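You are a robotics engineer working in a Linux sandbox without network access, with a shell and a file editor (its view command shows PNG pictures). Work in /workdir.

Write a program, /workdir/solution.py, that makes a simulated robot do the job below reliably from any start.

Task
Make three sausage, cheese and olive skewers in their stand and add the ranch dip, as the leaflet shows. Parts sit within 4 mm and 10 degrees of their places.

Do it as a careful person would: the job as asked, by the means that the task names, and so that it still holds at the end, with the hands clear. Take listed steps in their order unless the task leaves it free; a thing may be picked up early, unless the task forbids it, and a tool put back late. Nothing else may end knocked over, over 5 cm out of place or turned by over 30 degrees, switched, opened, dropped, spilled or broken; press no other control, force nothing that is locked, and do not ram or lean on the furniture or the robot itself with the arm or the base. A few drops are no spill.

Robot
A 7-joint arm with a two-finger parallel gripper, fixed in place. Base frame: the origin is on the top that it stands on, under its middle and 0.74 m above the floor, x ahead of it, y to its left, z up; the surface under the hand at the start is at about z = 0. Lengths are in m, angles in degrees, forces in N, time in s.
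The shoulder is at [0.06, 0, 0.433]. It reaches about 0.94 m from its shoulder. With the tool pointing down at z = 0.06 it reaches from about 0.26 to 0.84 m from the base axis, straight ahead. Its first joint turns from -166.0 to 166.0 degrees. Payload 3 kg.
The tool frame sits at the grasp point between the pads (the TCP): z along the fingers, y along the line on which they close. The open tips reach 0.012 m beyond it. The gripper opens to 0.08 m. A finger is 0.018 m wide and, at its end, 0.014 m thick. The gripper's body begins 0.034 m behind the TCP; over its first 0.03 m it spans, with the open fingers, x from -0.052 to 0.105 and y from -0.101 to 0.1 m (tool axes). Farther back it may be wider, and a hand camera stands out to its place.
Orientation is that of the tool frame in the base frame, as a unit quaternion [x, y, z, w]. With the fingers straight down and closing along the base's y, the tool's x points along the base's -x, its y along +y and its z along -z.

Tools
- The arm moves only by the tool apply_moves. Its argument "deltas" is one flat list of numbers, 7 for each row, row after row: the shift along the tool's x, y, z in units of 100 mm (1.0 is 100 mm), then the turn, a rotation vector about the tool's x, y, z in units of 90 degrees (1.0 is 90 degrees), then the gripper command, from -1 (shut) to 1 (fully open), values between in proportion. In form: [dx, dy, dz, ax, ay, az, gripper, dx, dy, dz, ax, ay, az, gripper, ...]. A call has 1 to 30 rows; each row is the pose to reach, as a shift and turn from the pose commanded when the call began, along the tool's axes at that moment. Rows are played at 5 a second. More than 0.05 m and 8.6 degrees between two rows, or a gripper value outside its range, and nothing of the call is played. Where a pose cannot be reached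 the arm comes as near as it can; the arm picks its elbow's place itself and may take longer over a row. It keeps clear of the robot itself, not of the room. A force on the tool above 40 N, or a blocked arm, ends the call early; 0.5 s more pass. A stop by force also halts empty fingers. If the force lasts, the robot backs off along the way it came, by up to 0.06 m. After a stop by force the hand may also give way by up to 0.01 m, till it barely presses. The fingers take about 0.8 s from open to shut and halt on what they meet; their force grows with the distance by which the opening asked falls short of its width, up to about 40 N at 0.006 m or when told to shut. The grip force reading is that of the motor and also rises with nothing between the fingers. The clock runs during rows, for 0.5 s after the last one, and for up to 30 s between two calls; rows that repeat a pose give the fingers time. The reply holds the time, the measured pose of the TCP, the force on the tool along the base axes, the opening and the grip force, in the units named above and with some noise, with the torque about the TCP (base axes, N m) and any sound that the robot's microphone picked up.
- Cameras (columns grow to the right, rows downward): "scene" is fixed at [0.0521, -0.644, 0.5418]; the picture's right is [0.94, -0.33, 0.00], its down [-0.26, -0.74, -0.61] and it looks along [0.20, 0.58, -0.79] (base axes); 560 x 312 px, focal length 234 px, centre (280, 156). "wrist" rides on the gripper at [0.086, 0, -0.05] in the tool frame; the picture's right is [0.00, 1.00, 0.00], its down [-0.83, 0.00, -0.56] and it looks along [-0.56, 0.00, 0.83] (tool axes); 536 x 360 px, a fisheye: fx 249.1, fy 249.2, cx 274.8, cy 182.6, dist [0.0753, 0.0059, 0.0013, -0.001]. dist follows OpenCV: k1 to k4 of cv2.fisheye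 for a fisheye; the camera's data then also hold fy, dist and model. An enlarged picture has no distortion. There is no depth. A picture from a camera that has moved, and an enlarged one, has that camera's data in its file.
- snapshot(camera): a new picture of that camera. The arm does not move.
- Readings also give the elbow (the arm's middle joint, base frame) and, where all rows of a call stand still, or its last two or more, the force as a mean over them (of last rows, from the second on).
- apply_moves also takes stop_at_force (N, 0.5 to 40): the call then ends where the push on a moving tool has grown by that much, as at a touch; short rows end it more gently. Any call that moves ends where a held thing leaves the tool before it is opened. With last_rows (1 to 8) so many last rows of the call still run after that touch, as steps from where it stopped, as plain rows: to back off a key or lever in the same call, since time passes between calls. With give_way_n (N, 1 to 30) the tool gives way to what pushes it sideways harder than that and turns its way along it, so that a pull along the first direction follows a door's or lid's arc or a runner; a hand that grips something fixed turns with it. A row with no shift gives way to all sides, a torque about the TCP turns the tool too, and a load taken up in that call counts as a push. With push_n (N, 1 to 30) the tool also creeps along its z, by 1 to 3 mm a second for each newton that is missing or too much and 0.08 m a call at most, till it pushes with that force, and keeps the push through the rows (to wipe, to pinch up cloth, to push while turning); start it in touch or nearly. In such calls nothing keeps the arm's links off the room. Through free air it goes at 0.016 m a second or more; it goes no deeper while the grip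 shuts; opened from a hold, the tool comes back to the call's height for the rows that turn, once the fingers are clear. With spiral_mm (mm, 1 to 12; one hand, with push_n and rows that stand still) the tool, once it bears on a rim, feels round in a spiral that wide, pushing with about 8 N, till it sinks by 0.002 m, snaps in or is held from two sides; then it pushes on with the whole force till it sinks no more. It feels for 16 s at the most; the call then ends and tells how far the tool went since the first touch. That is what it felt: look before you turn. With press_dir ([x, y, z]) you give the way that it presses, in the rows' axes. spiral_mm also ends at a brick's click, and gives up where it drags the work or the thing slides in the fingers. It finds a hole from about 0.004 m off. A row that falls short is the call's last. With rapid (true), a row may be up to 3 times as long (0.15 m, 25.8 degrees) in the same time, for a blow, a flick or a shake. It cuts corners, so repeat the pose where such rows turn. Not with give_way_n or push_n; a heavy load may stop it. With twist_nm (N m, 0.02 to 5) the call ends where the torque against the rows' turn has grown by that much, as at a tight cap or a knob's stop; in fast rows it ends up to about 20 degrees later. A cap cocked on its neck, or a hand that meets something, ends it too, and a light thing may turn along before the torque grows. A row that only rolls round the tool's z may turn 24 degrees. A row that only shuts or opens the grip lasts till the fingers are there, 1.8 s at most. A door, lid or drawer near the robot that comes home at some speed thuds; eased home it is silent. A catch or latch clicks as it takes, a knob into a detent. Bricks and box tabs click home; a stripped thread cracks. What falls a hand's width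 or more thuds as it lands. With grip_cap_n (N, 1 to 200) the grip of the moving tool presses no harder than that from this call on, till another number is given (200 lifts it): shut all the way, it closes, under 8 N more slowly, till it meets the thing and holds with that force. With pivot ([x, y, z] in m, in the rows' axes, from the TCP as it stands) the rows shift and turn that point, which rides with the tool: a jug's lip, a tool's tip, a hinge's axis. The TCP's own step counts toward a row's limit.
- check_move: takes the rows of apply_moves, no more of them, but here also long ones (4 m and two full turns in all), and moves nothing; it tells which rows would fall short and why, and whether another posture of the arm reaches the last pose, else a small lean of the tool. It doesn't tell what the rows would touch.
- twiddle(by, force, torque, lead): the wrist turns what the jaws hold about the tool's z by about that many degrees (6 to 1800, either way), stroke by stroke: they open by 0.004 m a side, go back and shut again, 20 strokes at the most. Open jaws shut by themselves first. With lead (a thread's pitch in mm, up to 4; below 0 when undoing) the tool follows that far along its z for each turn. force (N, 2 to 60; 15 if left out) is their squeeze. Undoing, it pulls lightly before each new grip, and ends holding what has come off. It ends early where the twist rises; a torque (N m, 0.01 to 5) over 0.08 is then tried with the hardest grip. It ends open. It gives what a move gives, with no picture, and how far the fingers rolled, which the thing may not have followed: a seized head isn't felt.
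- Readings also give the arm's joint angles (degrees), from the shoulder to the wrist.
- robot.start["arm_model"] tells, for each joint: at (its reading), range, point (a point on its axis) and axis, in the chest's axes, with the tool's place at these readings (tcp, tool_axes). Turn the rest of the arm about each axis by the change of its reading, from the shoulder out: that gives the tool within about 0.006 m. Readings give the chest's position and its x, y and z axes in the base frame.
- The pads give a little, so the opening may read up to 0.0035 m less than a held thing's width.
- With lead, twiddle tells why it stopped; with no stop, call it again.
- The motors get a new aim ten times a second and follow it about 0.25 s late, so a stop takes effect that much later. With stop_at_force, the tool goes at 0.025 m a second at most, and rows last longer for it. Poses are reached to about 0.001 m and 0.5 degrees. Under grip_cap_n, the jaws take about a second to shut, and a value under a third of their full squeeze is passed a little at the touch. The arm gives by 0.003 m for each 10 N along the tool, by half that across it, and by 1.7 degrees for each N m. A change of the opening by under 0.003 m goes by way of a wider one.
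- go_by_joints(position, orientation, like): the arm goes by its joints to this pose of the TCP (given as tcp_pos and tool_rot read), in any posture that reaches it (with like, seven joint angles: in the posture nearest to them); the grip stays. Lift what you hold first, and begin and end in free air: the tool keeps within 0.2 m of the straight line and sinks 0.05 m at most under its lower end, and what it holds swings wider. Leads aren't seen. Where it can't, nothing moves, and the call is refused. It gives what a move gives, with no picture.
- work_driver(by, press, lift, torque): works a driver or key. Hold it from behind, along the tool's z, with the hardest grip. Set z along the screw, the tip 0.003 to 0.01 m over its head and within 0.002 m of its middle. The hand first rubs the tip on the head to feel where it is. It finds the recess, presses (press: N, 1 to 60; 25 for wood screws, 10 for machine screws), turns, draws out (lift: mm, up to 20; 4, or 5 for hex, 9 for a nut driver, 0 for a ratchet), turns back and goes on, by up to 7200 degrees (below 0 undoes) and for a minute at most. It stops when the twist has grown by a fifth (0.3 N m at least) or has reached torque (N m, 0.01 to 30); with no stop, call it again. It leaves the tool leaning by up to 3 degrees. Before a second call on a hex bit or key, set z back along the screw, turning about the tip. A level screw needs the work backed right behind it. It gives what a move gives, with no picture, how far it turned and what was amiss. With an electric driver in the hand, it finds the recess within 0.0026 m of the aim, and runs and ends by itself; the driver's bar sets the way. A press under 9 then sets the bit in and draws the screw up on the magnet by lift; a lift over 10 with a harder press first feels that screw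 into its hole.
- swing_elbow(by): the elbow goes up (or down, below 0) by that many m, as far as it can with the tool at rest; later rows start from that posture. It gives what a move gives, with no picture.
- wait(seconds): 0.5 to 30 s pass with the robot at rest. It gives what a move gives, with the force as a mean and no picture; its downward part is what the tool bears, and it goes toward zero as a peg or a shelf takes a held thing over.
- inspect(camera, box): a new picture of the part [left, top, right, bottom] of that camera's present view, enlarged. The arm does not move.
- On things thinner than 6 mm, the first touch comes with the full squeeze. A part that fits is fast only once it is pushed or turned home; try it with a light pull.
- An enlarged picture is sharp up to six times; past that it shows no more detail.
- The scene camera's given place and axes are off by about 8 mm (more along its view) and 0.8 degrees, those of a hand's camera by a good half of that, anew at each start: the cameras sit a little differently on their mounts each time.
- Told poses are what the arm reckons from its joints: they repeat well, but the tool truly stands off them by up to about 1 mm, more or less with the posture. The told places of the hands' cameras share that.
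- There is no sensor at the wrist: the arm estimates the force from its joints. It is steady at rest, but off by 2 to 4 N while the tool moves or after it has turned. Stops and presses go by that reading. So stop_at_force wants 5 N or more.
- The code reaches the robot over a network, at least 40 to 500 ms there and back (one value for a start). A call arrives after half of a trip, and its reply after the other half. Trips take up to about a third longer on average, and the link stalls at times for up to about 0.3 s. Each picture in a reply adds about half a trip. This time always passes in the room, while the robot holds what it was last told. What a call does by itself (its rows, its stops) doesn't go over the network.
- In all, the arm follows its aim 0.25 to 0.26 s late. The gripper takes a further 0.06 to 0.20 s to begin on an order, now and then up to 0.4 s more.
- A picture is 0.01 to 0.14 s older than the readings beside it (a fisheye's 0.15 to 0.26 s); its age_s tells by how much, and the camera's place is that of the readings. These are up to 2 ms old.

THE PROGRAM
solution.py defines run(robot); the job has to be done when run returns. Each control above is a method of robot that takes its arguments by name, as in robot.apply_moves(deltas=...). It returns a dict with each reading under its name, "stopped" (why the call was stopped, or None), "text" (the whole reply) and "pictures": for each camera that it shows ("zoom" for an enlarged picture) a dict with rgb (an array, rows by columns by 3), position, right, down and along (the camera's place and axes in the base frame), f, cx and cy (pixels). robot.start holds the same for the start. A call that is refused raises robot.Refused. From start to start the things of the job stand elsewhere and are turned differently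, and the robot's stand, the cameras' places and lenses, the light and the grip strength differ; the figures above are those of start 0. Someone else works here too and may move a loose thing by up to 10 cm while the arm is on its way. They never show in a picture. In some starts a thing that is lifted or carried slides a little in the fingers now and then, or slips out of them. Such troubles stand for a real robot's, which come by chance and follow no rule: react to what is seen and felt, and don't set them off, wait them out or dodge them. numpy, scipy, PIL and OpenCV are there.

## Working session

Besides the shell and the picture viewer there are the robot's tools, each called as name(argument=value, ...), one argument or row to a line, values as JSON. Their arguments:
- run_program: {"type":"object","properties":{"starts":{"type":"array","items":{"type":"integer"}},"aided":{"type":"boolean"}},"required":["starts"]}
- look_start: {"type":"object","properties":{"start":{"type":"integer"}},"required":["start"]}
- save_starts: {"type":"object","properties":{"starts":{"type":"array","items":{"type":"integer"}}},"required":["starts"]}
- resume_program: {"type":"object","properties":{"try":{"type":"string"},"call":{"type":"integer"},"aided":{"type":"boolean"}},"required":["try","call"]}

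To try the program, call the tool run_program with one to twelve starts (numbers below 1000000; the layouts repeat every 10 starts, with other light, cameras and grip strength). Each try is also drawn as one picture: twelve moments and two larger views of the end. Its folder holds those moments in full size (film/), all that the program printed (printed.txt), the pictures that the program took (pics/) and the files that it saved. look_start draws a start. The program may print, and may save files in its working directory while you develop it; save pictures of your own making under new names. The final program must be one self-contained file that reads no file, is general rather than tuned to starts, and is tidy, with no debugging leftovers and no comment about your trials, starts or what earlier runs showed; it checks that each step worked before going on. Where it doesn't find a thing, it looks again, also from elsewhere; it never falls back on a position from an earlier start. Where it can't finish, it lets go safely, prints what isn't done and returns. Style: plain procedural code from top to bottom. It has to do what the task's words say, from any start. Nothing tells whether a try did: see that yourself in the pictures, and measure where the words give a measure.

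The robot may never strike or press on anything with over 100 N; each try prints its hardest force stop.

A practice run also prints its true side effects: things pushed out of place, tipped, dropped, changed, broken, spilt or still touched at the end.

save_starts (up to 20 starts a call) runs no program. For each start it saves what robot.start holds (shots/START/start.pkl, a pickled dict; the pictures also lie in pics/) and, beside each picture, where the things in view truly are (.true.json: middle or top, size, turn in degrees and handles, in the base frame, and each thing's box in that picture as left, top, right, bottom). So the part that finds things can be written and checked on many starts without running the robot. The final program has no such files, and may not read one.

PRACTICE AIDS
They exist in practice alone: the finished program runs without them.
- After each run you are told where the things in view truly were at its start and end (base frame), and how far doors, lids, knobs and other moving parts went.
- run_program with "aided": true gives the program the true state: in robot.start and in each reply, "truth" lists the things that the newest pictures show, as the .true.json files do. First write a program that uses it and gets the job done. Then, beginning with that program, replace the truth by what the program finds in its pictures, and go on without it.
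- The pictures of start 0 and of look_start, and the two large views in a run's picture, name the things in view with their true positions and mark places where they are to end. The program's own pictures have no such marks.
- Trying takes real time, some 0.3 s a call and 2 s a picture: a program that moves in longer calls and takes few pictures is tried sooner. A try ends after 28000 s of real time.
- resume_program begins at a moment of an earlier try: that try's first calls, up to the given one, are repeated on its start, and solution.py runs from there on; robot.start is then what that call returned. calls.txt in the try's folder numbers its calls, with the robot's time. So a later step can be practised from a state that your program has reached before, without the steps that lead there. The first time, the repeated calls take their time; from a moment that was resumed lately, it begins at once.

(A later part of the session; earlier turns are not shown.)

View /workdir/pics/m.png

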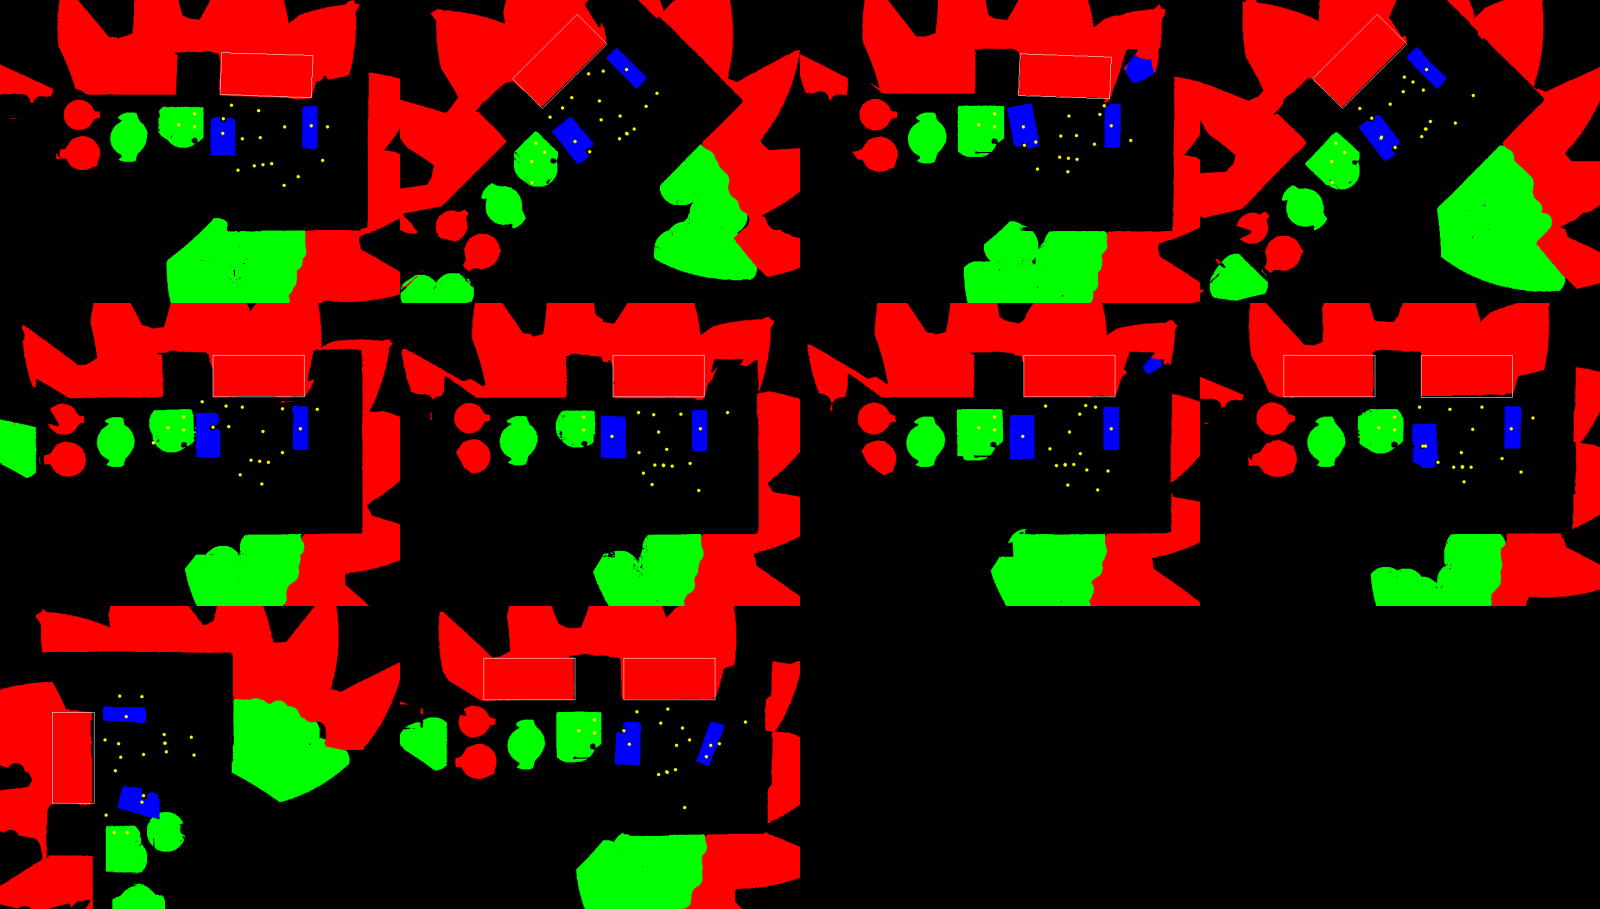

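```bash
cd /workdir && ls -la . src dev runs && cat src/a_head.py
```

```text
.:
total 40
drwxr-xr-x  8 agent agent 4096 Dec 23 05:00 .
drwxr-xr-x 22 root  root  4096 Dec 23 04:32 ..
drwxr-xr-x  2 agent agent 4096 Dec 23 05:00 dev
drwxr-xr-x  2 agent agent 4096 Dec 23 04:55 pics
drwxr-xr-x 18 agent agent 4096 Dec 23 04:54 runs
drwxr-xr-x 22 agent agent 4096 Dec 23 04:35 shots
-rw-r--r--  1 agent agent 3080 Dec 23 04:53 solution.py
drwxr-xr-x  2 agent agent 4096 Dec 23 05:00 src
drwxr-xr-x  3 agent agent 4096 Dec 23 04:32 start0

dev:
total 52
drwxr-xr-x 2 agent agent 4096 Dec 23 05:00 .
drwxr-xr-x 8 agent agent 4096 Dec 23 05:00 ..
-rw-r--r-- 1 agent agent  956 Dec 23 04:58 cls.py
-rw-r--r-- 1 agent agent 1119 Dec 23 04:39 e1.py
-rw-r--r-- 1 agent agent 2135 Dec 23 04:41 e2.py
-rw-r--r-- 1 agent agent 1767 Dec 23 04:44 e3.py
-rw-r--r-- 1 agent agent 1452 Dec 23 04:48 e4.py
-rw-r--r-- 1 agent agent  917 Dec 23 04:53 e5.py
-rw-r--r-- 1 agent agent 2163 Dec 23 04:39 lib0.py
-rw-r--r-- 1 agent agent 3404 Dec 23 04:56 meas.py
-rw-r--r-- 1 agent agent  760 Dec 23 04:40 mont.py
-rw-r--r-- 1 agent agent 1081 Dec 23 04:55 sv.py
-rw-r--r-- 1 agent agent 2069 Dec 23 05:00 t1.py

runs:
total 72
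drwxr-xr-x 18 agent agent 4096 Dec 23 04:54 .
drwxr-xr-x  8 agent agent 4096 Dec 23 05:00 ..
drwxr-xr-x  3 agent agent 4096 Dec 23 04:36 002_start1
drwxr-xr-x  4 agent agent 4096 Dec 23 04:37 003_start0
drwxr-xr-x  4 agent agent 4096 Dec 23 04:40 004_start8
drwxr-xr-x  4 agent agent 4096 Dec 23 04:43 005_start8
drwxr-xr-x  4 agent agent 4096 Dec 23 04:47 006_start8
drwxr-xr-x  4 agent agent 4096 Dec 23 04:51 007_start8
drwxr-xr-x  4 agent agent 4096 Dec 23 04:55 008_start0
drwxr-xr-x  4 agent agent 4096 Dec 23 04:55 008_start1
drwxr-xr-x  4 agent agent 4096 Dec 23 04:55 008_start12
drwxr-xr-x  4 agent agent 4096 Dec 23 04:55 008_start13
drwxr-xr-x  4 agent agent 4096 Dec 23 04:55 008_start15
drwxr-xr-x  4 agent agent 4096 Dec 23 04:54 008_start17
drwxr-xr-x  4 agent agent 4096 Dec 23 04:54 008_start18
drwxr-xr-x  4 agent agent 4096 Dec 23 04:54 008_start4
drwxr-xr-x  4 agent agent 4096 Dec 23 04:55 008_start6
drwxr-xr-x  4 agent agent 4096 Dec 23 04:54 008_start9

src:
total 32
drwxr-xr-x 2 agent agent  4096 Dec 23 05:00 .
drwxr-xr-x 8 agent agent  4096 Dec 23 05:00 ..
-rw-r--r-- 1 agent agent  3956 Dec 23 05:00 a_head.py
-rw-r--r-- 1 agent agent  3484 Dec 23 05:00 b_shapes.py
-rw-r--r-- 1 agent agent 14098 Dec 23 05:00 c_vision.py
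"""Make three sausage, cheese and olive skewers in their stand and add the ranch dip.

The hand camera surveys the table and is calibrated on the stand. Then, in the leaflet's order,
the picks go into the sockets, the sausage, cheese and olives go onto the picks and the pot goes
into the recess. Every thing is measured where it lies, again in the fingers and again in its place.

Lengths are in metres and angles in degrees. A pose is a pair (position, 3 x 3 axes).
"""
from types import SimpleNamespace

import cv2
import numpy as np
from scipy import ndimage
from scipy.optimize import least_squares
from scipy.spatial.transform import Rotation

UP = np.array([0.0, 0.0, 1.0])
SHOULDER = np.array([0.06, 0.0, 0.433])
ROBOT_BASE = [((-0.19, -0.14, 0.078), (0.152, 0.20, 0.10)), ((-0.10, -0.10, 0.0), (0.135, 0.10, 0.45))]

SIZE = {"stand": (0.24, 0.08, 0.03), "rest": (0.12, 0.04, 0.025), "pick": (0.0035, 0.0035, 0.105),
        "sausage": (0.03, 0.03, 0.016), "cheese": (0.02, 0.02, 0.02), "olive": (0.021, 0.021, 0.024),
        "pot": (0.05, 0.05, 0.04)}
FOOD = ("sausage", "cheese", "olive")
SOCKETS = (-0.08, -0.03, 0.02)
SOCKET_DEPTH = 0.022
RECESS, RECESS_RADIUS, RECESS_DEPTH = 0.08, 0.027, 0.02
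REST_HOLES = (-0.04, 0.0, 0.04)
REST_DEPTH = 0.02
PLATE_HEIGHT = 0.007
LEAFLET_LEAN = np.radians(63)

CELL = 0.0025
MAP_HALF = 0.92

arm = SimpleNamespace()
world = SimpleNamespace()


class Trouble(Exception):
    """A step did not work; the text says why."""


# ---------------------------------------------------------------- geometry

def unit(v):
    return v / (np.linalg.norm(v, axis=-1, keepdims=True) + 1e-12)


def turn(vector):
    return Rotation.from_rotvec(np.asarray(vector, float), degrees=True).as_matrix()


def turn_onto(a, b):
    """The smallest turn that takes direction a to direction b."""
    axis = np.cross(a, b)
    return turn(unit(axis) * np.degrees(np.arctan2(np.linalg.norm(axis), a @ b)))


def angle_between(a, b):
    return np.degrees(np.arccos(np.clip(unit(a) @ unit(b), -1, 1)))


def wrap(angle, middle=0.0, period=360.0):
    return (angle - middle + period / 2) % period - period / 2 + middle


def heading(v):
    return np.degrees(np.arctan2(v[1], v[0]))


def level(angle):
    return np.array([np.cos(np.radians(angle)), np.sin(np.radians(angle)), 0.0])


def apart(a, b):
    return np.hypot(a[0] - b[0], a[1] - b[1])


def chain(a, b):
    return a[0] + a[1] @ b[0], a[1] @ b[1]


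def undo(a):
    return -a[1].T @ a[0], a[1].T


def carry(pose, points):
    return np.asarray(points, float) @ pose[1].T + pose[0]


def shifted(pose, by):
    return pose[0] + by, pose[1]


def upright(position, yaw=0.0):
    return np.array(position, float), turn(UP * yaw)


def tool_axes(yaw, tilt=0.0):
    """Fingers down and the camera looking along yaw; a positive tilt raises the camera's side."""
    return turn(UP * yaw) @ np.diag([-1.0, 1.0, -1.0]) @ turn([0, tilt, 0])


def yaw_and_tilt(axes):
    yaw = heading(axes[:, 1]) - 90
    return yaw, np.degrees(np.arctan2(-axes[:, 2] @ level(yaw), -axes[2, 2]))


def box_corners(low, high):
    return np.array([[x, y, z] for x in (low[0], high[0]) for y in (low[1], high[1]) for z in (low[2], high[2])])


def box_skin(low, high, spacing):
    """Points on the faces of a box."""
    lines = [np.linspace(a, b, int(np.ceil((b - a) / spacing)) + 1) for a, b in zip(low, high)]
    points = np.stack(np.meshgrid(*lines), -1).reshape(-1, 3)
    return points[(np.isclose(points, low) | np.isclose(points, high)).any(1)]


def finger_boxes(gap):
    boxes = []
    for inner, outer, top, bottom, half in ((0, 0.014, -0.006, 0.0115, 0.009), (0.007, 0.019, -0.014, -0.006, 0.01),
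                                            (0.010, 0.0245, -0.034, -0.014, 0.0105)):
        boxes.append(((-half, gap / 2 + inner, top), (half, gap / 2 + outer, bottom)))
        boxes.append(((-half, -gap / 2 - outer, top), (half, -gap / 2 - inner, bottom)))
    return boxes
```

```bash
cd /workdir && cat src/b_shapes.py && cat src/c_vision.py
```

```text
# ---------------------------------------------------------------- shapes
# A shape is a table of edge samples: point, tangent, the two faces' normals, sharpness and weight.

def samples(points, tangents, face_a, face_b, sharp, weight=1.0):
    columns = [np.broadcast_to(np.asarray(v, float), points.shape) for v in (points, tangents, face_a, face_b)]
    return np.column_stack(columns + [np.full(len(points), float(sharp)), np.full(len(points), weight)])


def circle(count):
    a = np.arange(count) * 2 * np.pi / count
    return np.c_[np.cos(a), np.sin(a), 0 * a], np.c_[-np.sin(a), np.cos(a), 0 * a]


def rim(centre, radius, normal=UP, count=24, weight=1.0):
    out, along = circle(count)
    return samples(np.asarray(centre) + radius * out, along, normal, normal, True, weight)


def revolved(profile, spacing, count=48):
    """A convex body of revolution from its (radius, z) corners, listed upward."""
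    out, along = circle(count)
    profile = np.array(profile, float)
    slopes = unit(np.diff(profile, axis=0))
    normals = [np.array([0.0, -1.0])] + [np.array([dz, -dr]) for dr, dz in slopes] + [np.array([0.0, 1.0])]
    parts = []
    for k, (radius, z) in enumerate(profile):
        below, above = normals[k], normals[k + 1]
        parts.append(samples(radius * out + z * UP, along, below[0] * out + below[1] * UP,
                             above[0] * out + above[1] * UP, below @ above < 0.75))
    for k, (dr, dz) in enumerate(slopes):
        steps = int(np.ceil(np.linalg.norm(profile[k + 1] - profile[k]) / spacing))
        sides = [dz * (out + side * np.pi / count * along) - dr * UP for side in (-1, 1)]
        for share in (np.arange(steps) + 0.5) / steps:
            radius, z = profile[k] + share * (profile[k + 1] - profile[k])
            parts.append(samples(radius * out + z * UP, dr * out + dz * UP, sides[0], sides[1], False))
    return np.vstack(parts)


def block(size, spacing):
    half, eye, parts = np.array(size) / 2, np.eye(3), []
    for k in range(3):
        a, b = eye[(k + 1) % 3], eye[(k + 2) % 3]
        steps = int(np.ceil(size[k] / spacing))
        line = np.outer((np.arange(steps) + 0.5) / steps - 0.5, eye[k] * size[k])
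        parts += [samples(line + (i * a + j * b) * half, eye[k], i * a, j * b, True) for i in (-1, 1) for j in (-1, 1)]
    return np.vstack(parts)


def hole_rims(kind, radius):
    return [rim(side * UP * SIZE[kind][2] / 2, radius, side * UP) for side in (-1, 1)]


def make_shapes():
    sockets = [rim((x, 0, 0.015), radius, count=20) for x in SOCKETS for radius in (0.005, 0.0021)]
    olive = [(0.0068, -0.012), (0.0096, -0.0066), (0.0105, 0.0), (0.0096, 0.0066), (0.0068, 0.012)]
    return {
        "stand": np.vstack([block(SIZE["stand"], 0.005), rim((RECESS, 0, 0.015), RECESS_RADIUS, count=40)] + sockets),
        "socket": np.vstack([rim((0, 0, 0), 0.005, count=40), rim((0, 0, 0), 0.0021, count=40)]),
        "rest": block(SIZE["rest"], 0.004),
        "pick": revolved([(0.00175, -0.0525), (0.00175, 0.0425), (0.0006, 0.0525)], 0.001, 32),
        "sausage": np.vstack([revolved([(0.015, -0.008), (0.015, 0.008)], 0.002)] + hole_rims("sausage", 0.0035)),
        "cheese": np.vstack([block(SIZE["cheese"], 0.002)] + hole_rims("cheese", 0.0025)),
        "olive": np.vstack([revolved(olive, 0.0015)] + hole_rims("olive", 0.0035)),
        "pot": np.vstack([revolved([(0.023, -0.02), (0.025, 0.02)], 0.004), rim((0, 0, 0.02), 0.023, count=48)]),
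    }


SHAPES = make_shapes()


# ---------------------------------------------------------------- pictures
# A view is a picture of the hand camera with the tool's pose and opening at that moment.

def camera_pose(view):
    return chain(view["tool"], arm.mount)


def project(view, points, camera=None):
    """Pixels of points given in the base frame, or in the frame in which the camera's pose is given."""
    position, axes = camera_pose(view) if camera is None else camera
    x, y, z = np.moveaxis((np.asarray(points, float) - position) @ axes, -1, 0)
    if "dist" in view:
        off = np.hypot(x, y) + 1e-9
        angle = np.minimum(np.arctan2(off, z), 1.6)
        scale = angle * np.polyval(list(view["dist"][::-1]) + [1.0], angle ** 2) / off
    else:
        scale = 1 / np.maximum(z, 1e-3)
    return np.stack([view["cx"] + view["f"] * x * scale, view["cy"] + view.get("fy", view["f"]) * y * scale], -1)


def lookup(image, pixels):
    pixels = pixels.astype(np.float32)
    return cv2.remap(image, pixels[..., 0], pixels[..., 1], cv2.INTER_LINEAR, borderValue=0)


def free_pixels(view):
    """1 where the picture shows the room, 0 where it shows the hand or nothing."""
    if "free" not in view:
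        free = np.ones(view["rgb"].shape[:2], np.float32)
        for low, high in finger_boxes(view["gap"]):
            pixels = project(view, box_corners(np.array(low) - arm.slack, np.array(high) + arm.slack), arm.mount)
            cv2.fillConvexPoly(free, cv2.convexHull(np.clip(pixels, -3000, 3000).astype(np.int32)), 0)
        if "dist" in view:
            rows, columns = np.indices(free.shape)
            free[(rows > 0.92 * len(free)) | (np.hypot(columns - view["cx"], rows - view["cy"]) > 1.08 * view["f"])] = 0
        view["free"] = free
    return view["free"]


def log_colours(view):
    """Per pixel: log red/green, log green/blue and log green."""
    smooth = cv2.GaussianBlur(view["rgb"].astype(np.float32), (0, 0), 0.7 if "dist" in view else 1.5)
    r, g, b = cv2.split(np.log(smooth + 4))
    return np.dstack([r - g, g - b, g])


def table_colour(views):
    pixels = np.vstack([log_colours(view)[free_pixels(view) > 0] for view in views])
    a, b, light = pixels.T
    wood = pixels[(a > 0.05) & (a < 0.45) & (b > 0.18) & (b < 0.7) & (light > np.median(light) - 0.35)]
    return np.median(wood, axis=0)


def colour_mask(view, kind):
    """1 where a pixel has the colour of that kind of thing, judged against the table's colour."""
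    if "tones" not in view:
        view["tones"] = (log_colours(view) - world.table_colour).astype(np.float32)
    a, b, light = cv2.split(view["tones"])
    rules = {
        "table": lambda: (abs(a) < 0.075) & (b > -0.11) & (b < 0.16) & (light > -0.55),
        "paper": lambda: (a + b < -0.22) & (light > -0.6),
        "stand": lambda: (light < -0.28) & (a + b > -0.33) & (a - b > 0.02),
        "rest": lambda: (a + b < -0.3) & (light < 0.05),
        "sausage": lambda: (a - b > 0.24) & (a > 0.1) & ((light > -0.5) | (a > 0.27)),
        "cheese": lambda: (b > 0.26) & (a > 0.03) & (b > a + 0.12),
        "olive": lambda: (a < -0.07) & (b > 0.05),
        "pot": lambda: (a + b < -0.42) & (light < 0.15),
        "dip": lambda: (a + b < -0.2) & (light > 0.05),
    }
    return rules[kind]().astype(np.float32)


def edge_maps(view, blur):
    """For 12 directions, how near each pixel is to an edge of that direction (0 to 1)."""
    if "edges" not in view:
        r, g, b = cv2.split(np.sqrt(view["rgb"].astype(np.float32) + 4))
        image = cv2.GaussianBlur(np.dstack([(r + g + b) / 3, r - g, (r + g) / 2 - b]), (0, 0), 0.7 if "dist" in view else 1.3)
        gx, gy = cv2.Sobel(image, -1, 1, 0, scale=0.125), cv2.Sobel(image, -1, 0, 1, scale=0.125)
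        xx, xy, yy = (gx * gx).sum(2), (gx * gy).sum(2), (gy * gy).sum(2)
        angle = 0.5 * np.arctan2(2 * xy, xx - yy)
        strength = np.sqrt(0.5 * (xx + yy + np.hypot(xx - yy, 2 * xy)))
        normal = np.dstack([np.cos(angle), np.sin(angle)])
        grid = np.dstack(np.indices(strength.shape)[::-1])
        before, after = lookup(strength, grid - normal), lookup(strength, grid + normal)
        crest = (strength > before) & (strength >= after)
        crest[[0, 1, -2, -1]] = crest[:, [0, 1, -2, -1]] = False
        offset = (after - before)[crest] / (2 * (2 * strength - before - after)[crest] + 1e-9)
        x, y = (grid[crest] + offset[:, None] * normal[crest]).T
        weight = strength[crest] ** 3 / (strength[crest] ** 3 + max(0.05, 2.8 * np.median(strength)) ** 3)
        maps = np.zeros((12,) + strength.shape, np.float32)
        for k in range(12):
            share = weight * np.clip(1.9 - abs(wrap(np.degrees(angle[crest]) - 15 * k, period=180)) / 15, 0, 1)
            on = share > 0.02
            for dx in (0, 1):
                for dy in (0, 1):
                    col, row = x[on].astype(int) + dx, y[on].astype(int) + dy
                    np.add.at(maps[k], (row, col), share[on] * (1 - abs(col - x[on])) * (1 - abs(row - y[on])))
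        view["edges"] = {0: maps}
    if blur not in view["edges"]:
        spread = [cv2.GaussianBlur(m, (0, 0), blur) for m in view["edges"][0]]
        view["edges"][blur] = np.tanh(np.vstack(spread) * blur * 3.0) * np.tile(free_pixels(view), (12, 1))
    return view["edges"][blur]


def outline(shape, pose, view, camera):
    """The shape's edge samples that show in the view: their points, direction numbers and weights."""
    sight = carry(undo(pose), camera[0]) - shape[:, :3]
    front_a, front_b = (sight * shape[:, 6:9]).sum(1) > 0, (sight * shape[:, 9:12]).sum(1) > 0
    shown = shape[(front_a != front_b) | (front_a & (shape[:, 12] > 0))]
    pixels = project(view, carry(pose, shown[:, :3]), camera)
    step = project(view, carry(pose, shown[:, :3] + 1e-4 * shown[:, 3:6]), camera) - pixels
    direction = np.round(np.degrees(np.arctan2(step[:, 0], -step[:, 1])) / 15).astype(int) % 12
    seen = lookup(free_pixels(view), pixels[None])[0] > 0.5 if len(shown) else np.zeros(0, bool)
    return shown[seen, :3], direction[seen], shown[seen, 13]


def fit(shape, pose, views, shift, tilt=(0, 0, 0), pivot=(0, 0, 0), in_hand=False, rounds=12):
    """Move a shape until its outline lies on the views' edges; gives its pose and the share that does (0 to 1).

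    shift and tilt are the doubts about the pose: along the frame's axes, and about the shape's own
    axes through pivot. With in_hand the pose is in the tool's frame.
    """
    doubt = np.r_[np.broadcast_to(shift, 3), tilt].astype(float)
    free, pivot = doubt > 0, np.asarray(pivot, float)
    cameras = [arm.mount if in_hand else camera_pose(view) for view in views]

    def poses_of(changes):
        full = np.zeros((len(changes), 6))
        full[:, free] = changes * doubt[free]
        axes = pose[1] @ turn(full[:, 3:])
        return pose[0] + full[:, :3] + pose[1] @ pivot - axes @ pivot, axes

    def support(changes, blur=None):
        positions, axes = poses_of(changes)
        total, count = np.zeros(len(changes)), 0.0
        for view, camera in zip(views, cameras):
            points, direction, weight = outline(shape, (positions[0], axes[0]), view, camera)
            if len(points) < 4:
                continue
            pixels = project(view, points @ axes.transpose(0, 2, 1) + positions[:, None], camera)
            scatter = np.sqrt(np.median(((pixels - pixels[0]) ** 2).sum(2)))
            maps = edge_maps(view, blur or 2 ** int(np.clip(np.round(np.log2(scatter / 2.5 + 0.01)), 0, 3)))
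            rows = len(maps) // 12
            pixels[..., 1] = np.clip(pixels[..., 1], 0, rows - 1) + direction * rows
            total += lookup(maps, pixels) @ weight
            count += weight.sum()
        return total / max(count, 0.25 * len(shape) ** 0.8)

    best, spread = np.zeros(free.sum()), np.eye(free.sum())
    for _ in range(rounds if free.any() else 0):
        changes = np.vstack([best, best + world.random.standard_normal((80 + 60 * len(best), len(best))) @ np.linalg.cholesky(spread).T])
        merit = support(changes) - 0.004 * (changes ** 2).sum(1)
        top = changes[np.argsort(-merit)[:len(changes) // 12]]
        best = top[:len(top) // 2].mean(0)
        spread = 0.8 * (top - best).T @ (top - best) / len(top) + 0.2 * spread
    positions, axes = poses_of(best[None])
    return (positions[0], axes[0]), support(best[None], 1)[0]


# ---------------------------------------------------------------- finding things

def ground_grid(centre, half, z):
    line = np.arange(-half, half + CELL / 2, CELL)
    x, y = np.meshgrid(centre[0] + line, centre[1] + line, indexing="ij")
    return np.dstack([x, y, np.full_like(x, z)])


def from_above(view, grid, *kinds):
    """Where the view sees the grid's points, and its colour masks there."""
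    pixels = project(view, grid)
    sight = grid - camera_pose(view)[0]
    seen = (lookup(free_pixels(view), pixels) > 0.9) & (np.hypot(sight[..., 0], sight[..., 1]) < -2.2 * sight[..., 2])
    return [seen] + [lookup(colour_mask(view, kind), pixels) * seen for kind in kinds]


def stencil(inside, outer, yaw=None):
    """A kernel that averages between two outlines: circles of these radii, or rectangles of these half sizes."""
    x, y, _ = np.moveaxis(ground_grid((0, 0), np.ceil(np.linalg.norm(outer) / CELL) * CELL, 0), -1, 0)
    if yaw is None:
        mask = (np.hypot(x, y) >= inside) & (np.hypot(x, y) < outer)
    else:
        c, s, _ = level(yaw)
        u, v = abs(c * x + s * y), abs(c * y - s * x)
        mask = (u < outer[0]) & (v < outer[1]) & ((u >= inside[0]) | (v >= inside[1]))
    return (mask / mask.sum()).astype(np.float32)


def peaks(score, grid, floor, spacing):
    top = (score == ndimage.maximum_filter(score, int(spacing / CELL) | 1)) & (score > floor)
    found = []
    for i, j in sorted(zip(*np.nonzero(top)), key=lambda cell: -score[cell]):
        if all(apart(grid[i, j], grid[cell]) > spacing / 2 for cell in found):
            found.append((i, j))
    return found


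def spot_round(kind, views, centre, half):
    """Likely places of a piece of food or the pot, best first, as (position, score)."""
    radius, height = SIZE[kind][0] / 2, SIZE[kind][2]
    grid = ground_grid(centre, half, 0.038 if kind == "pot" else 0.015)
    scores = [np.zeros(grid.shape[:2], np.float32)]
    for view in views:
        if kind == "pot":
            _, blue, dip = from_above(view, grid, "pot", "dip")
            ring = cv2.filter2D(cv2.dilate(blue, np.ones((2, 2))), -1, stencil(0.021, 0.027))
            scores.append(np.minimum(2 * ring, cv2.filter2D(dip, -1, stencil(0, 0.019))) - 0.5 * cv2.filter2D(dip, -1, stencil(0.025, 0.029)))
        else:
            _, mask = from_above(view, grid, kind)
            scores.append(cv2.filter2D(mask, -1, stencil(0, radius)) - 1.5 * cv2.filter2D(mask, -1, stencil(radius + 0.006, radius + 0.012)))
    score = np.sort(scores, axis=0)[-min(len(views), 2):].mean(0)
    return [(np.r_[grid[cell][:2], height / 2], score[cell]) for cell in peaks(score, grid, 0.25, 3.2 * radius)
            if wall_distance(grid[cell]) > 0]


def spot_block(kind, views, centre, half):
    """The pose of the stand or the pick rest and how well its edges fit, or None."""
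    grid = ground_grid(centre, half, SIZE[kind][2])
    layers = [from_above(view, grid, kind) for view in views]
    mask = (sum(layer[1] for layer in layers) / np.maximum(sum(layer[0] * 1.0 for layer in layers), 1)).astype(np.float32)
    half_size, yaws = np.array(SIZE[kind][:2]) / 2, np.arange(0, 180, 5)
    scores = np.array([cv2.filter2D(mask, -1, stencil((0, 0), half_size, yaw))
                       - cv2.filter2D(mask, -1, stencil(half_size + 0.005, half_size + 0.025, yaw)) for yaw in yaws])
    tried = []
    for cell in [c for c in peaks(scores.max(0), grid, 0.3, 0.08) if wall_distance(grid[c]) > 0][:4]:
        position, yaw = np.r_[grid[cell][:2], SIZE[kind][2] / 2], yaws[scores[:, cell[0], cell[1]].argmax()]
        for view in sorted(views, key=lambda v: apart(camera_pose(v)[0], position))[:2]:
            for flip in (0, 180) if kind == "stand" else (0,):
                pose, merit = fit(SHAPES[kind], upright(position, yaw + flip), [view], (0.006, 0.006, arm.slack), (0, 0, 3), rounds=9)
                tried.append((merit + 0.5 * scores[:, cell[0], cell[1]].max(), merit, (np.r_[pose[0][:2], position[2]], pose[1])))
    return max(tried, key=lambda t: t[0])[:0:-1] if tried else None


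def map_room(views):
    """Distance maps to what is on the table besides the job's things: tall (leaflets, walls), low and flat (plates)."""
    grid = ground_grid((0, 0), MAP_HALF, 0)
    seen, table, paper = np.sum([from_above(view, grid, "table", "paper") for view in views], axis=0)
    covered = (seen > 0) & (table < np.maximum(0.5, 0.3 * seen))
    white = (paper > 0.5 * seen) & (seen > 0)

    def grown(mask, by):
        return ndimage.distance_transform_edt(~mask) * CELL <= by if mask.any() else mask

    def wider_than(mask, width):
        return grown(~grown(~mask, width / 2), 0.7 * width) & mask

    beyond = (seen == 0) & (np.hypot(grid[..., 0], grid[..., 1]) > 0.6)
    sheet = ~grown(~grown(white, 0.04), 0.04)
    open_table = grown(~grown(covered | (seen == 0), 0.004), 0.004)
    blots, _ = ndimage.label(open_table)
    open_table &= np.bincount(blots.ravel())[blots] * CELL ** 2 > 0.004
    tall = wider_than((sheet & ~open_table) | beyond, 0.13) & ~beyond
    low = wider_than(covered & ~white & ~tall, 0.125)
    flat = wider_than(~grown(~grown(white & covered, 0.012), 0.012) & ~tall, 0.055)
    world.maps = {name: ((ndimage.distance_transform_edt(~mask) - ndimage.distance_transform_edt(mask)) * CELL
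                         if mask.any() else np.ones(mask.shape)) for name, mask in (("tall", tall), ("low", low), ("flat", flat))}


def wall_distance(points, name="tall"):
    """Level distance to the nearest thing of that map; below zero inside it."""
    cells = np.clip(np.round((np.asarray(points)[..., :2] + MAP_HALF) / CELL).astype(int), 0, len(world.maps[name]) - 1)
    return world.maps[name][cells[..., 0], cells[..., 1]]
```

```bash
cd /workdir && cat dev/lib0.py dev/e5.py dev/t1.py dev/sv.py dev/mont.py; nproc; free -g
```

```text
import numpy as np, cv2, pickle
from scipy.spatial.transform import Rotation as Rot
class S: pass
def note(r):
    if 'tcp_pos' in r:
        S.r=r; S.p=np.array(r['tcp_pos'],float); S.R=Rot.from_quat(r['tool_rot']).as_matrix()
    return r
def init(robot):
    S.robot=robot; note(robot.start); S.g=1.0
def down(yaw,tilt=0,roll=0):
    return Rot.from_euler('z',yaw,degrees=True).as_matrix()@np.diag([-1.,1,-1])@Rot.from_euler('YX',[tilt,roll],degrees=True).as_matrix()
def rows(p,R,g,step=0.04,ang=8,hold=0):
    d=S.R.T@(np.array(p)-S.p); w=Rot.from_matrix(S.R.T@R).as_rotvec(degrees=True)
    n=int(max(1,np.ceil(np.linalg.norm(d)/step),np.ceil(np.linalg.norm(w)/ang)))
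    out=[list(d*10*k/n)+list(w/90*k/n)+[g] for k in range(1,n+1)]
    return out+[out[-1]]*hold
def move(p,R=None,gap=None,step=0.04,hold=1,**kw):
    if R is None: R=S.R
    if gap is not None: S.g=gap/0.04-1
    while True:
        o=rows(p,R,S.g,step,hold=hold)
        r=note(S.robot.apply_moves(deltas=[float(x) for q in o[:30] for x in q],**kw))
        if r['stopped']: print('stopped',r['stopped'])
        if len(o)<=30 or r['stopped']: return r
def proj(c,P):
    d=np.atleast_2d(P)-c['position']; x,y,z=d@c['right'],d@c['down'],d@c['along']
    if 'dist' in c:
        r=np.hypot(x,y)+1e-12; t=np.arctan2(r,z); k=c['dist']; td=t*(1+k[0]*t**2+k[1]*t**4+k[2]*t**6+k[3]*t**8)
        return np.c_[c['cx']+c['f']*td*x/r,c['cy']+c['fy']*td*y/r]
    return np.c_[c['cx']+c['f']*x/z,c['cy']+c['f']*y/z]
def wcam():
    c=dict(S.robot.start['pictures']['wrist']); R0=Rot.from_quat(S.robot.start['tool_rot']).as_matrix(); p0=np.array(S.robot.start['tcp_pos'])
    c['position']=S.p+S.R@R0.T@(c['position']-p0)
    for k in ['right','down','along']: c[k]=S.R@R0.T@c[k]
    return c
def zoom(P,half,cam='wrist'):
    c=wcam() if cam=='wrist' else S.robot.start['pictures']['scene']
    u,v=proj(c,np.array(P,float))[0]
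    H,W=c['rgb'].shape[:2]
    box=[max(0,u-half),max(0,v-half),min(W,u+half),min(H,v+half)]
    r=S.robot.inspect(camera=cam,box=[int(round(b)) for b in box]); return r['pictures']['zoom']
def snap(cam='wrist'):
    return S.robot.snapshot(camera=cam)['pictures'][cam]
def pol(phi,r,z): return np.array([0.06+r*np.cos(np.radians(phi)),r*np.sin(np.radians(phi)),z])
def run(robot):
    init(robot); out=[]
    phi0=np.degrees(np.arctan2(S.p[1],S.p[0]-0.06))
    move([S.p[0],S.p[1],0.32])
    tr=robot.start['truth']
    c=[t['centre'] for t in tr if t['name'] in('sausage slice','cheese cube','green olive')]
    mid=np.mean([np.degrees(np.arctan2(p[1],p[0]-0.06)) for p in c])
    print(phi0,mid)
    move(pol(phi0,0.4,0.32),down(phi0,20))
    cur=phi0
    for ph in mid+np.array([-75,-50,-25,0,25,50,75]):
        if abs(ph)>130: continue
        for a in np.linspace(cur,ph,int(abs(ph-cur)/26)+2)[1:]: move(pol(a,0.4,0.32),down(a,20))
        cur=ph
        r=robot.snapshot(camera='wrist'); out.append((r['pictures']['wrist'],r['truth'],dict((k,v) for k,v in S.r.items() if k not in('truth','pictures'))))
    print(S.r['joint angles'])
    pickle.dump(out,open('survey.pkl','wb'))
import sys,time; sys.path.insert(0,'dev')
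from sv import load,mont
exec(open('src/a_head.py').read()+open('src/b_shapes.py').read()+open('src/c_vision.py').read())
D=load(); out=[]
N={'sausage':'sausage slice','cheese':'cheese cube','olive':'green olive','pot':'ranch pot','stand':'skewer stand','rest':'pick rest'}
for s,V in D.items():
    t0=time.time()
    world.random=np.random.default_rng(0); arm.slack=0.005
    views=[]
    for c,tr,r in V:
        tool=(np.array(r['tcp_pos']),Rotation.from_quat(r['tool_rot']).as_matrix()); told=(c['position'],np.c_[c['right'],c['down'],c['along']])
        if not views: arm.mount=chain(undo(tool),told)
        views.append(dict(c,tool=chain(told,undo(arm.mount)),gap=0.08))
    world.table_colour=table_colour(views); map_room(views)
    T={}
    for _,tr,_ in V:
        for t in tr: T.setdefault(t['name'],{})[tuple(t['centre'])]=t
    line=f'{s}: '
    for k in ('stand','rest'):
        r=spot_block(k,views,(0,0),0.8); t=list(T[N[k]].values())[0]
        line+=f"{k} e{apart(r[0][0],t['centre'])*1000:.0f} y{wrap(heading(r[0][1][:,0])-t['yaw'],period=360 if k=='stand' else 180):.0f} m{r[1]:.2f} | "
    for k in ('sausage','cheese','olive','pot'):
        line+=k[0]+': '
        for p,sc in spot_round(k,views,(0,0),0.85)[:6]:
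            e=min(apart(p,c) for c in T[N[k]]) if N[k] in T else 9
            line+=f"{sc:.2f}"+(f"({e*1000:.0f}) " if e<0.015 else f"X[{p[0]:.2f},{p[1]:.2f}] ")
    print(line,'%.0fs'%(time.time()-t0),flush=True)
    im=np.dstack([(world.maps[n]<0)*255 for n in ('flat','low','tall')]).astype(np.uint8)
    for n,d in T.items():
        for c,t in d.items():
            if 'leaflet' in n:
                q=carry(upright(c,t['yaw']),box_corners(-np.array(t['size'])/2,np.array(t['size'])/2))[[0,2,6,4]]
                cv2.polylines(im,[((q[:,1::-1]+MAP_HALF)/CELL).astype(np.int32)],True,(255,255,255),1)
            else: cv2.circle(im,tuple(((np.array(c[1::-1])+MAP_HALF)/CELL).astype(int)),3,(0,255,255),-1)
    out.append(im[::-1,::-1].copy()[:560])
mont(out,'pics/m.png',4,400)
import pickle,glob,numpy as np,cv2,sys
sys.path.insert(0,'/workdir/dev')
from lib0 import proj
from mont import mont
def load():
    return {int(f.split('start')[1].split('/')[0]):pickle.load(open(f,'rb')) for f in sorted(glob.glob('/workdir/runs/008_*/survey.pkl'))}
if __name__=='__main__':
    D=load()
    mont([v[0]['rgb'][...,::-1].copy() for s in (9,6) for v in D[s][1:7:2]],'pics/m.png',3,536)
    res=0.0025; xs=np.arange(-0.35,0.9,res); ys=np.arange(-0.9,0.9,res)
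    out=[]
    for s in (9,1):
        X,Y=np.meshgrid(xs,ys,indexing='ij'); P=np.c_[X.ravel(),Y.ravel(),0*X.ravel()]
        best=np.full(len(P),9.); im=np.zeros((len(P),3),np.uint8)
        for c,_,_ in D[s]:
            uv=proj(c,P); ok=(uv[:,0]>20)&(uv[:,0]<515)&(uv[:,1]>0)&(uv[:,1]<335)&~((uv[:,1]>240)&(abs(uv[:,0]-275)>85))
            d=np.linalg.norm(P-c['position'],axis=1); ok&=d<best; best[ok]=d[ok]
            im[ok]=c['rgb'][uv[ok,1].round().astype(int),uv[ok,0].round().astype(int)]
        out.append(im.reshape(X.shape+(3,))[::-1,::-1,::-1])
    cv2.imwrite('pics/m2.png',np.hstack(out))
import sys,cv2,numpy as np
def mont(files,out,cols=3,w=536):
    ims=[]
    for f in files:
        i=cv2.imread(f) if isinstance(f,str) else f
        i=cv2.resize(i,(w,int(i.shape[0]*w/i.shape[1])),interpolation=cv2.INTER_AREA if w<i.shape[1] else cv2.INTER_CUBIC)
        if isinstance(f,str): cv2.putText(i,f.split('/')[-1][:-4],(3,14),0,0.45,(0,255,255),1)
        ims.append(i)
    R=[]
    for k in range(0,len(ims),cols):
        r=ims[k:k+cols]; h=max(i.shape[0] for i in r)
        r=[np.pad(i,((0,h-i.shape[0]),(0,0),(0,0))) for i in r]+[np.zeros((h,w,3),np.uint8)]*(cols-len(r))
        R.append(np.hstack(r))
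    cv2.imwrite(out,np.vstack(R))
if __name__=='__main__':
    mont(sys.argv[3:],'/workdir/pics/m.png',int(sys.argv[1]),int(sys.argv[2]))
2
               total        used        free      shared  buff/cache   available
Mem:               3           0           3           0           0           3
Swap:              0           0           0
```

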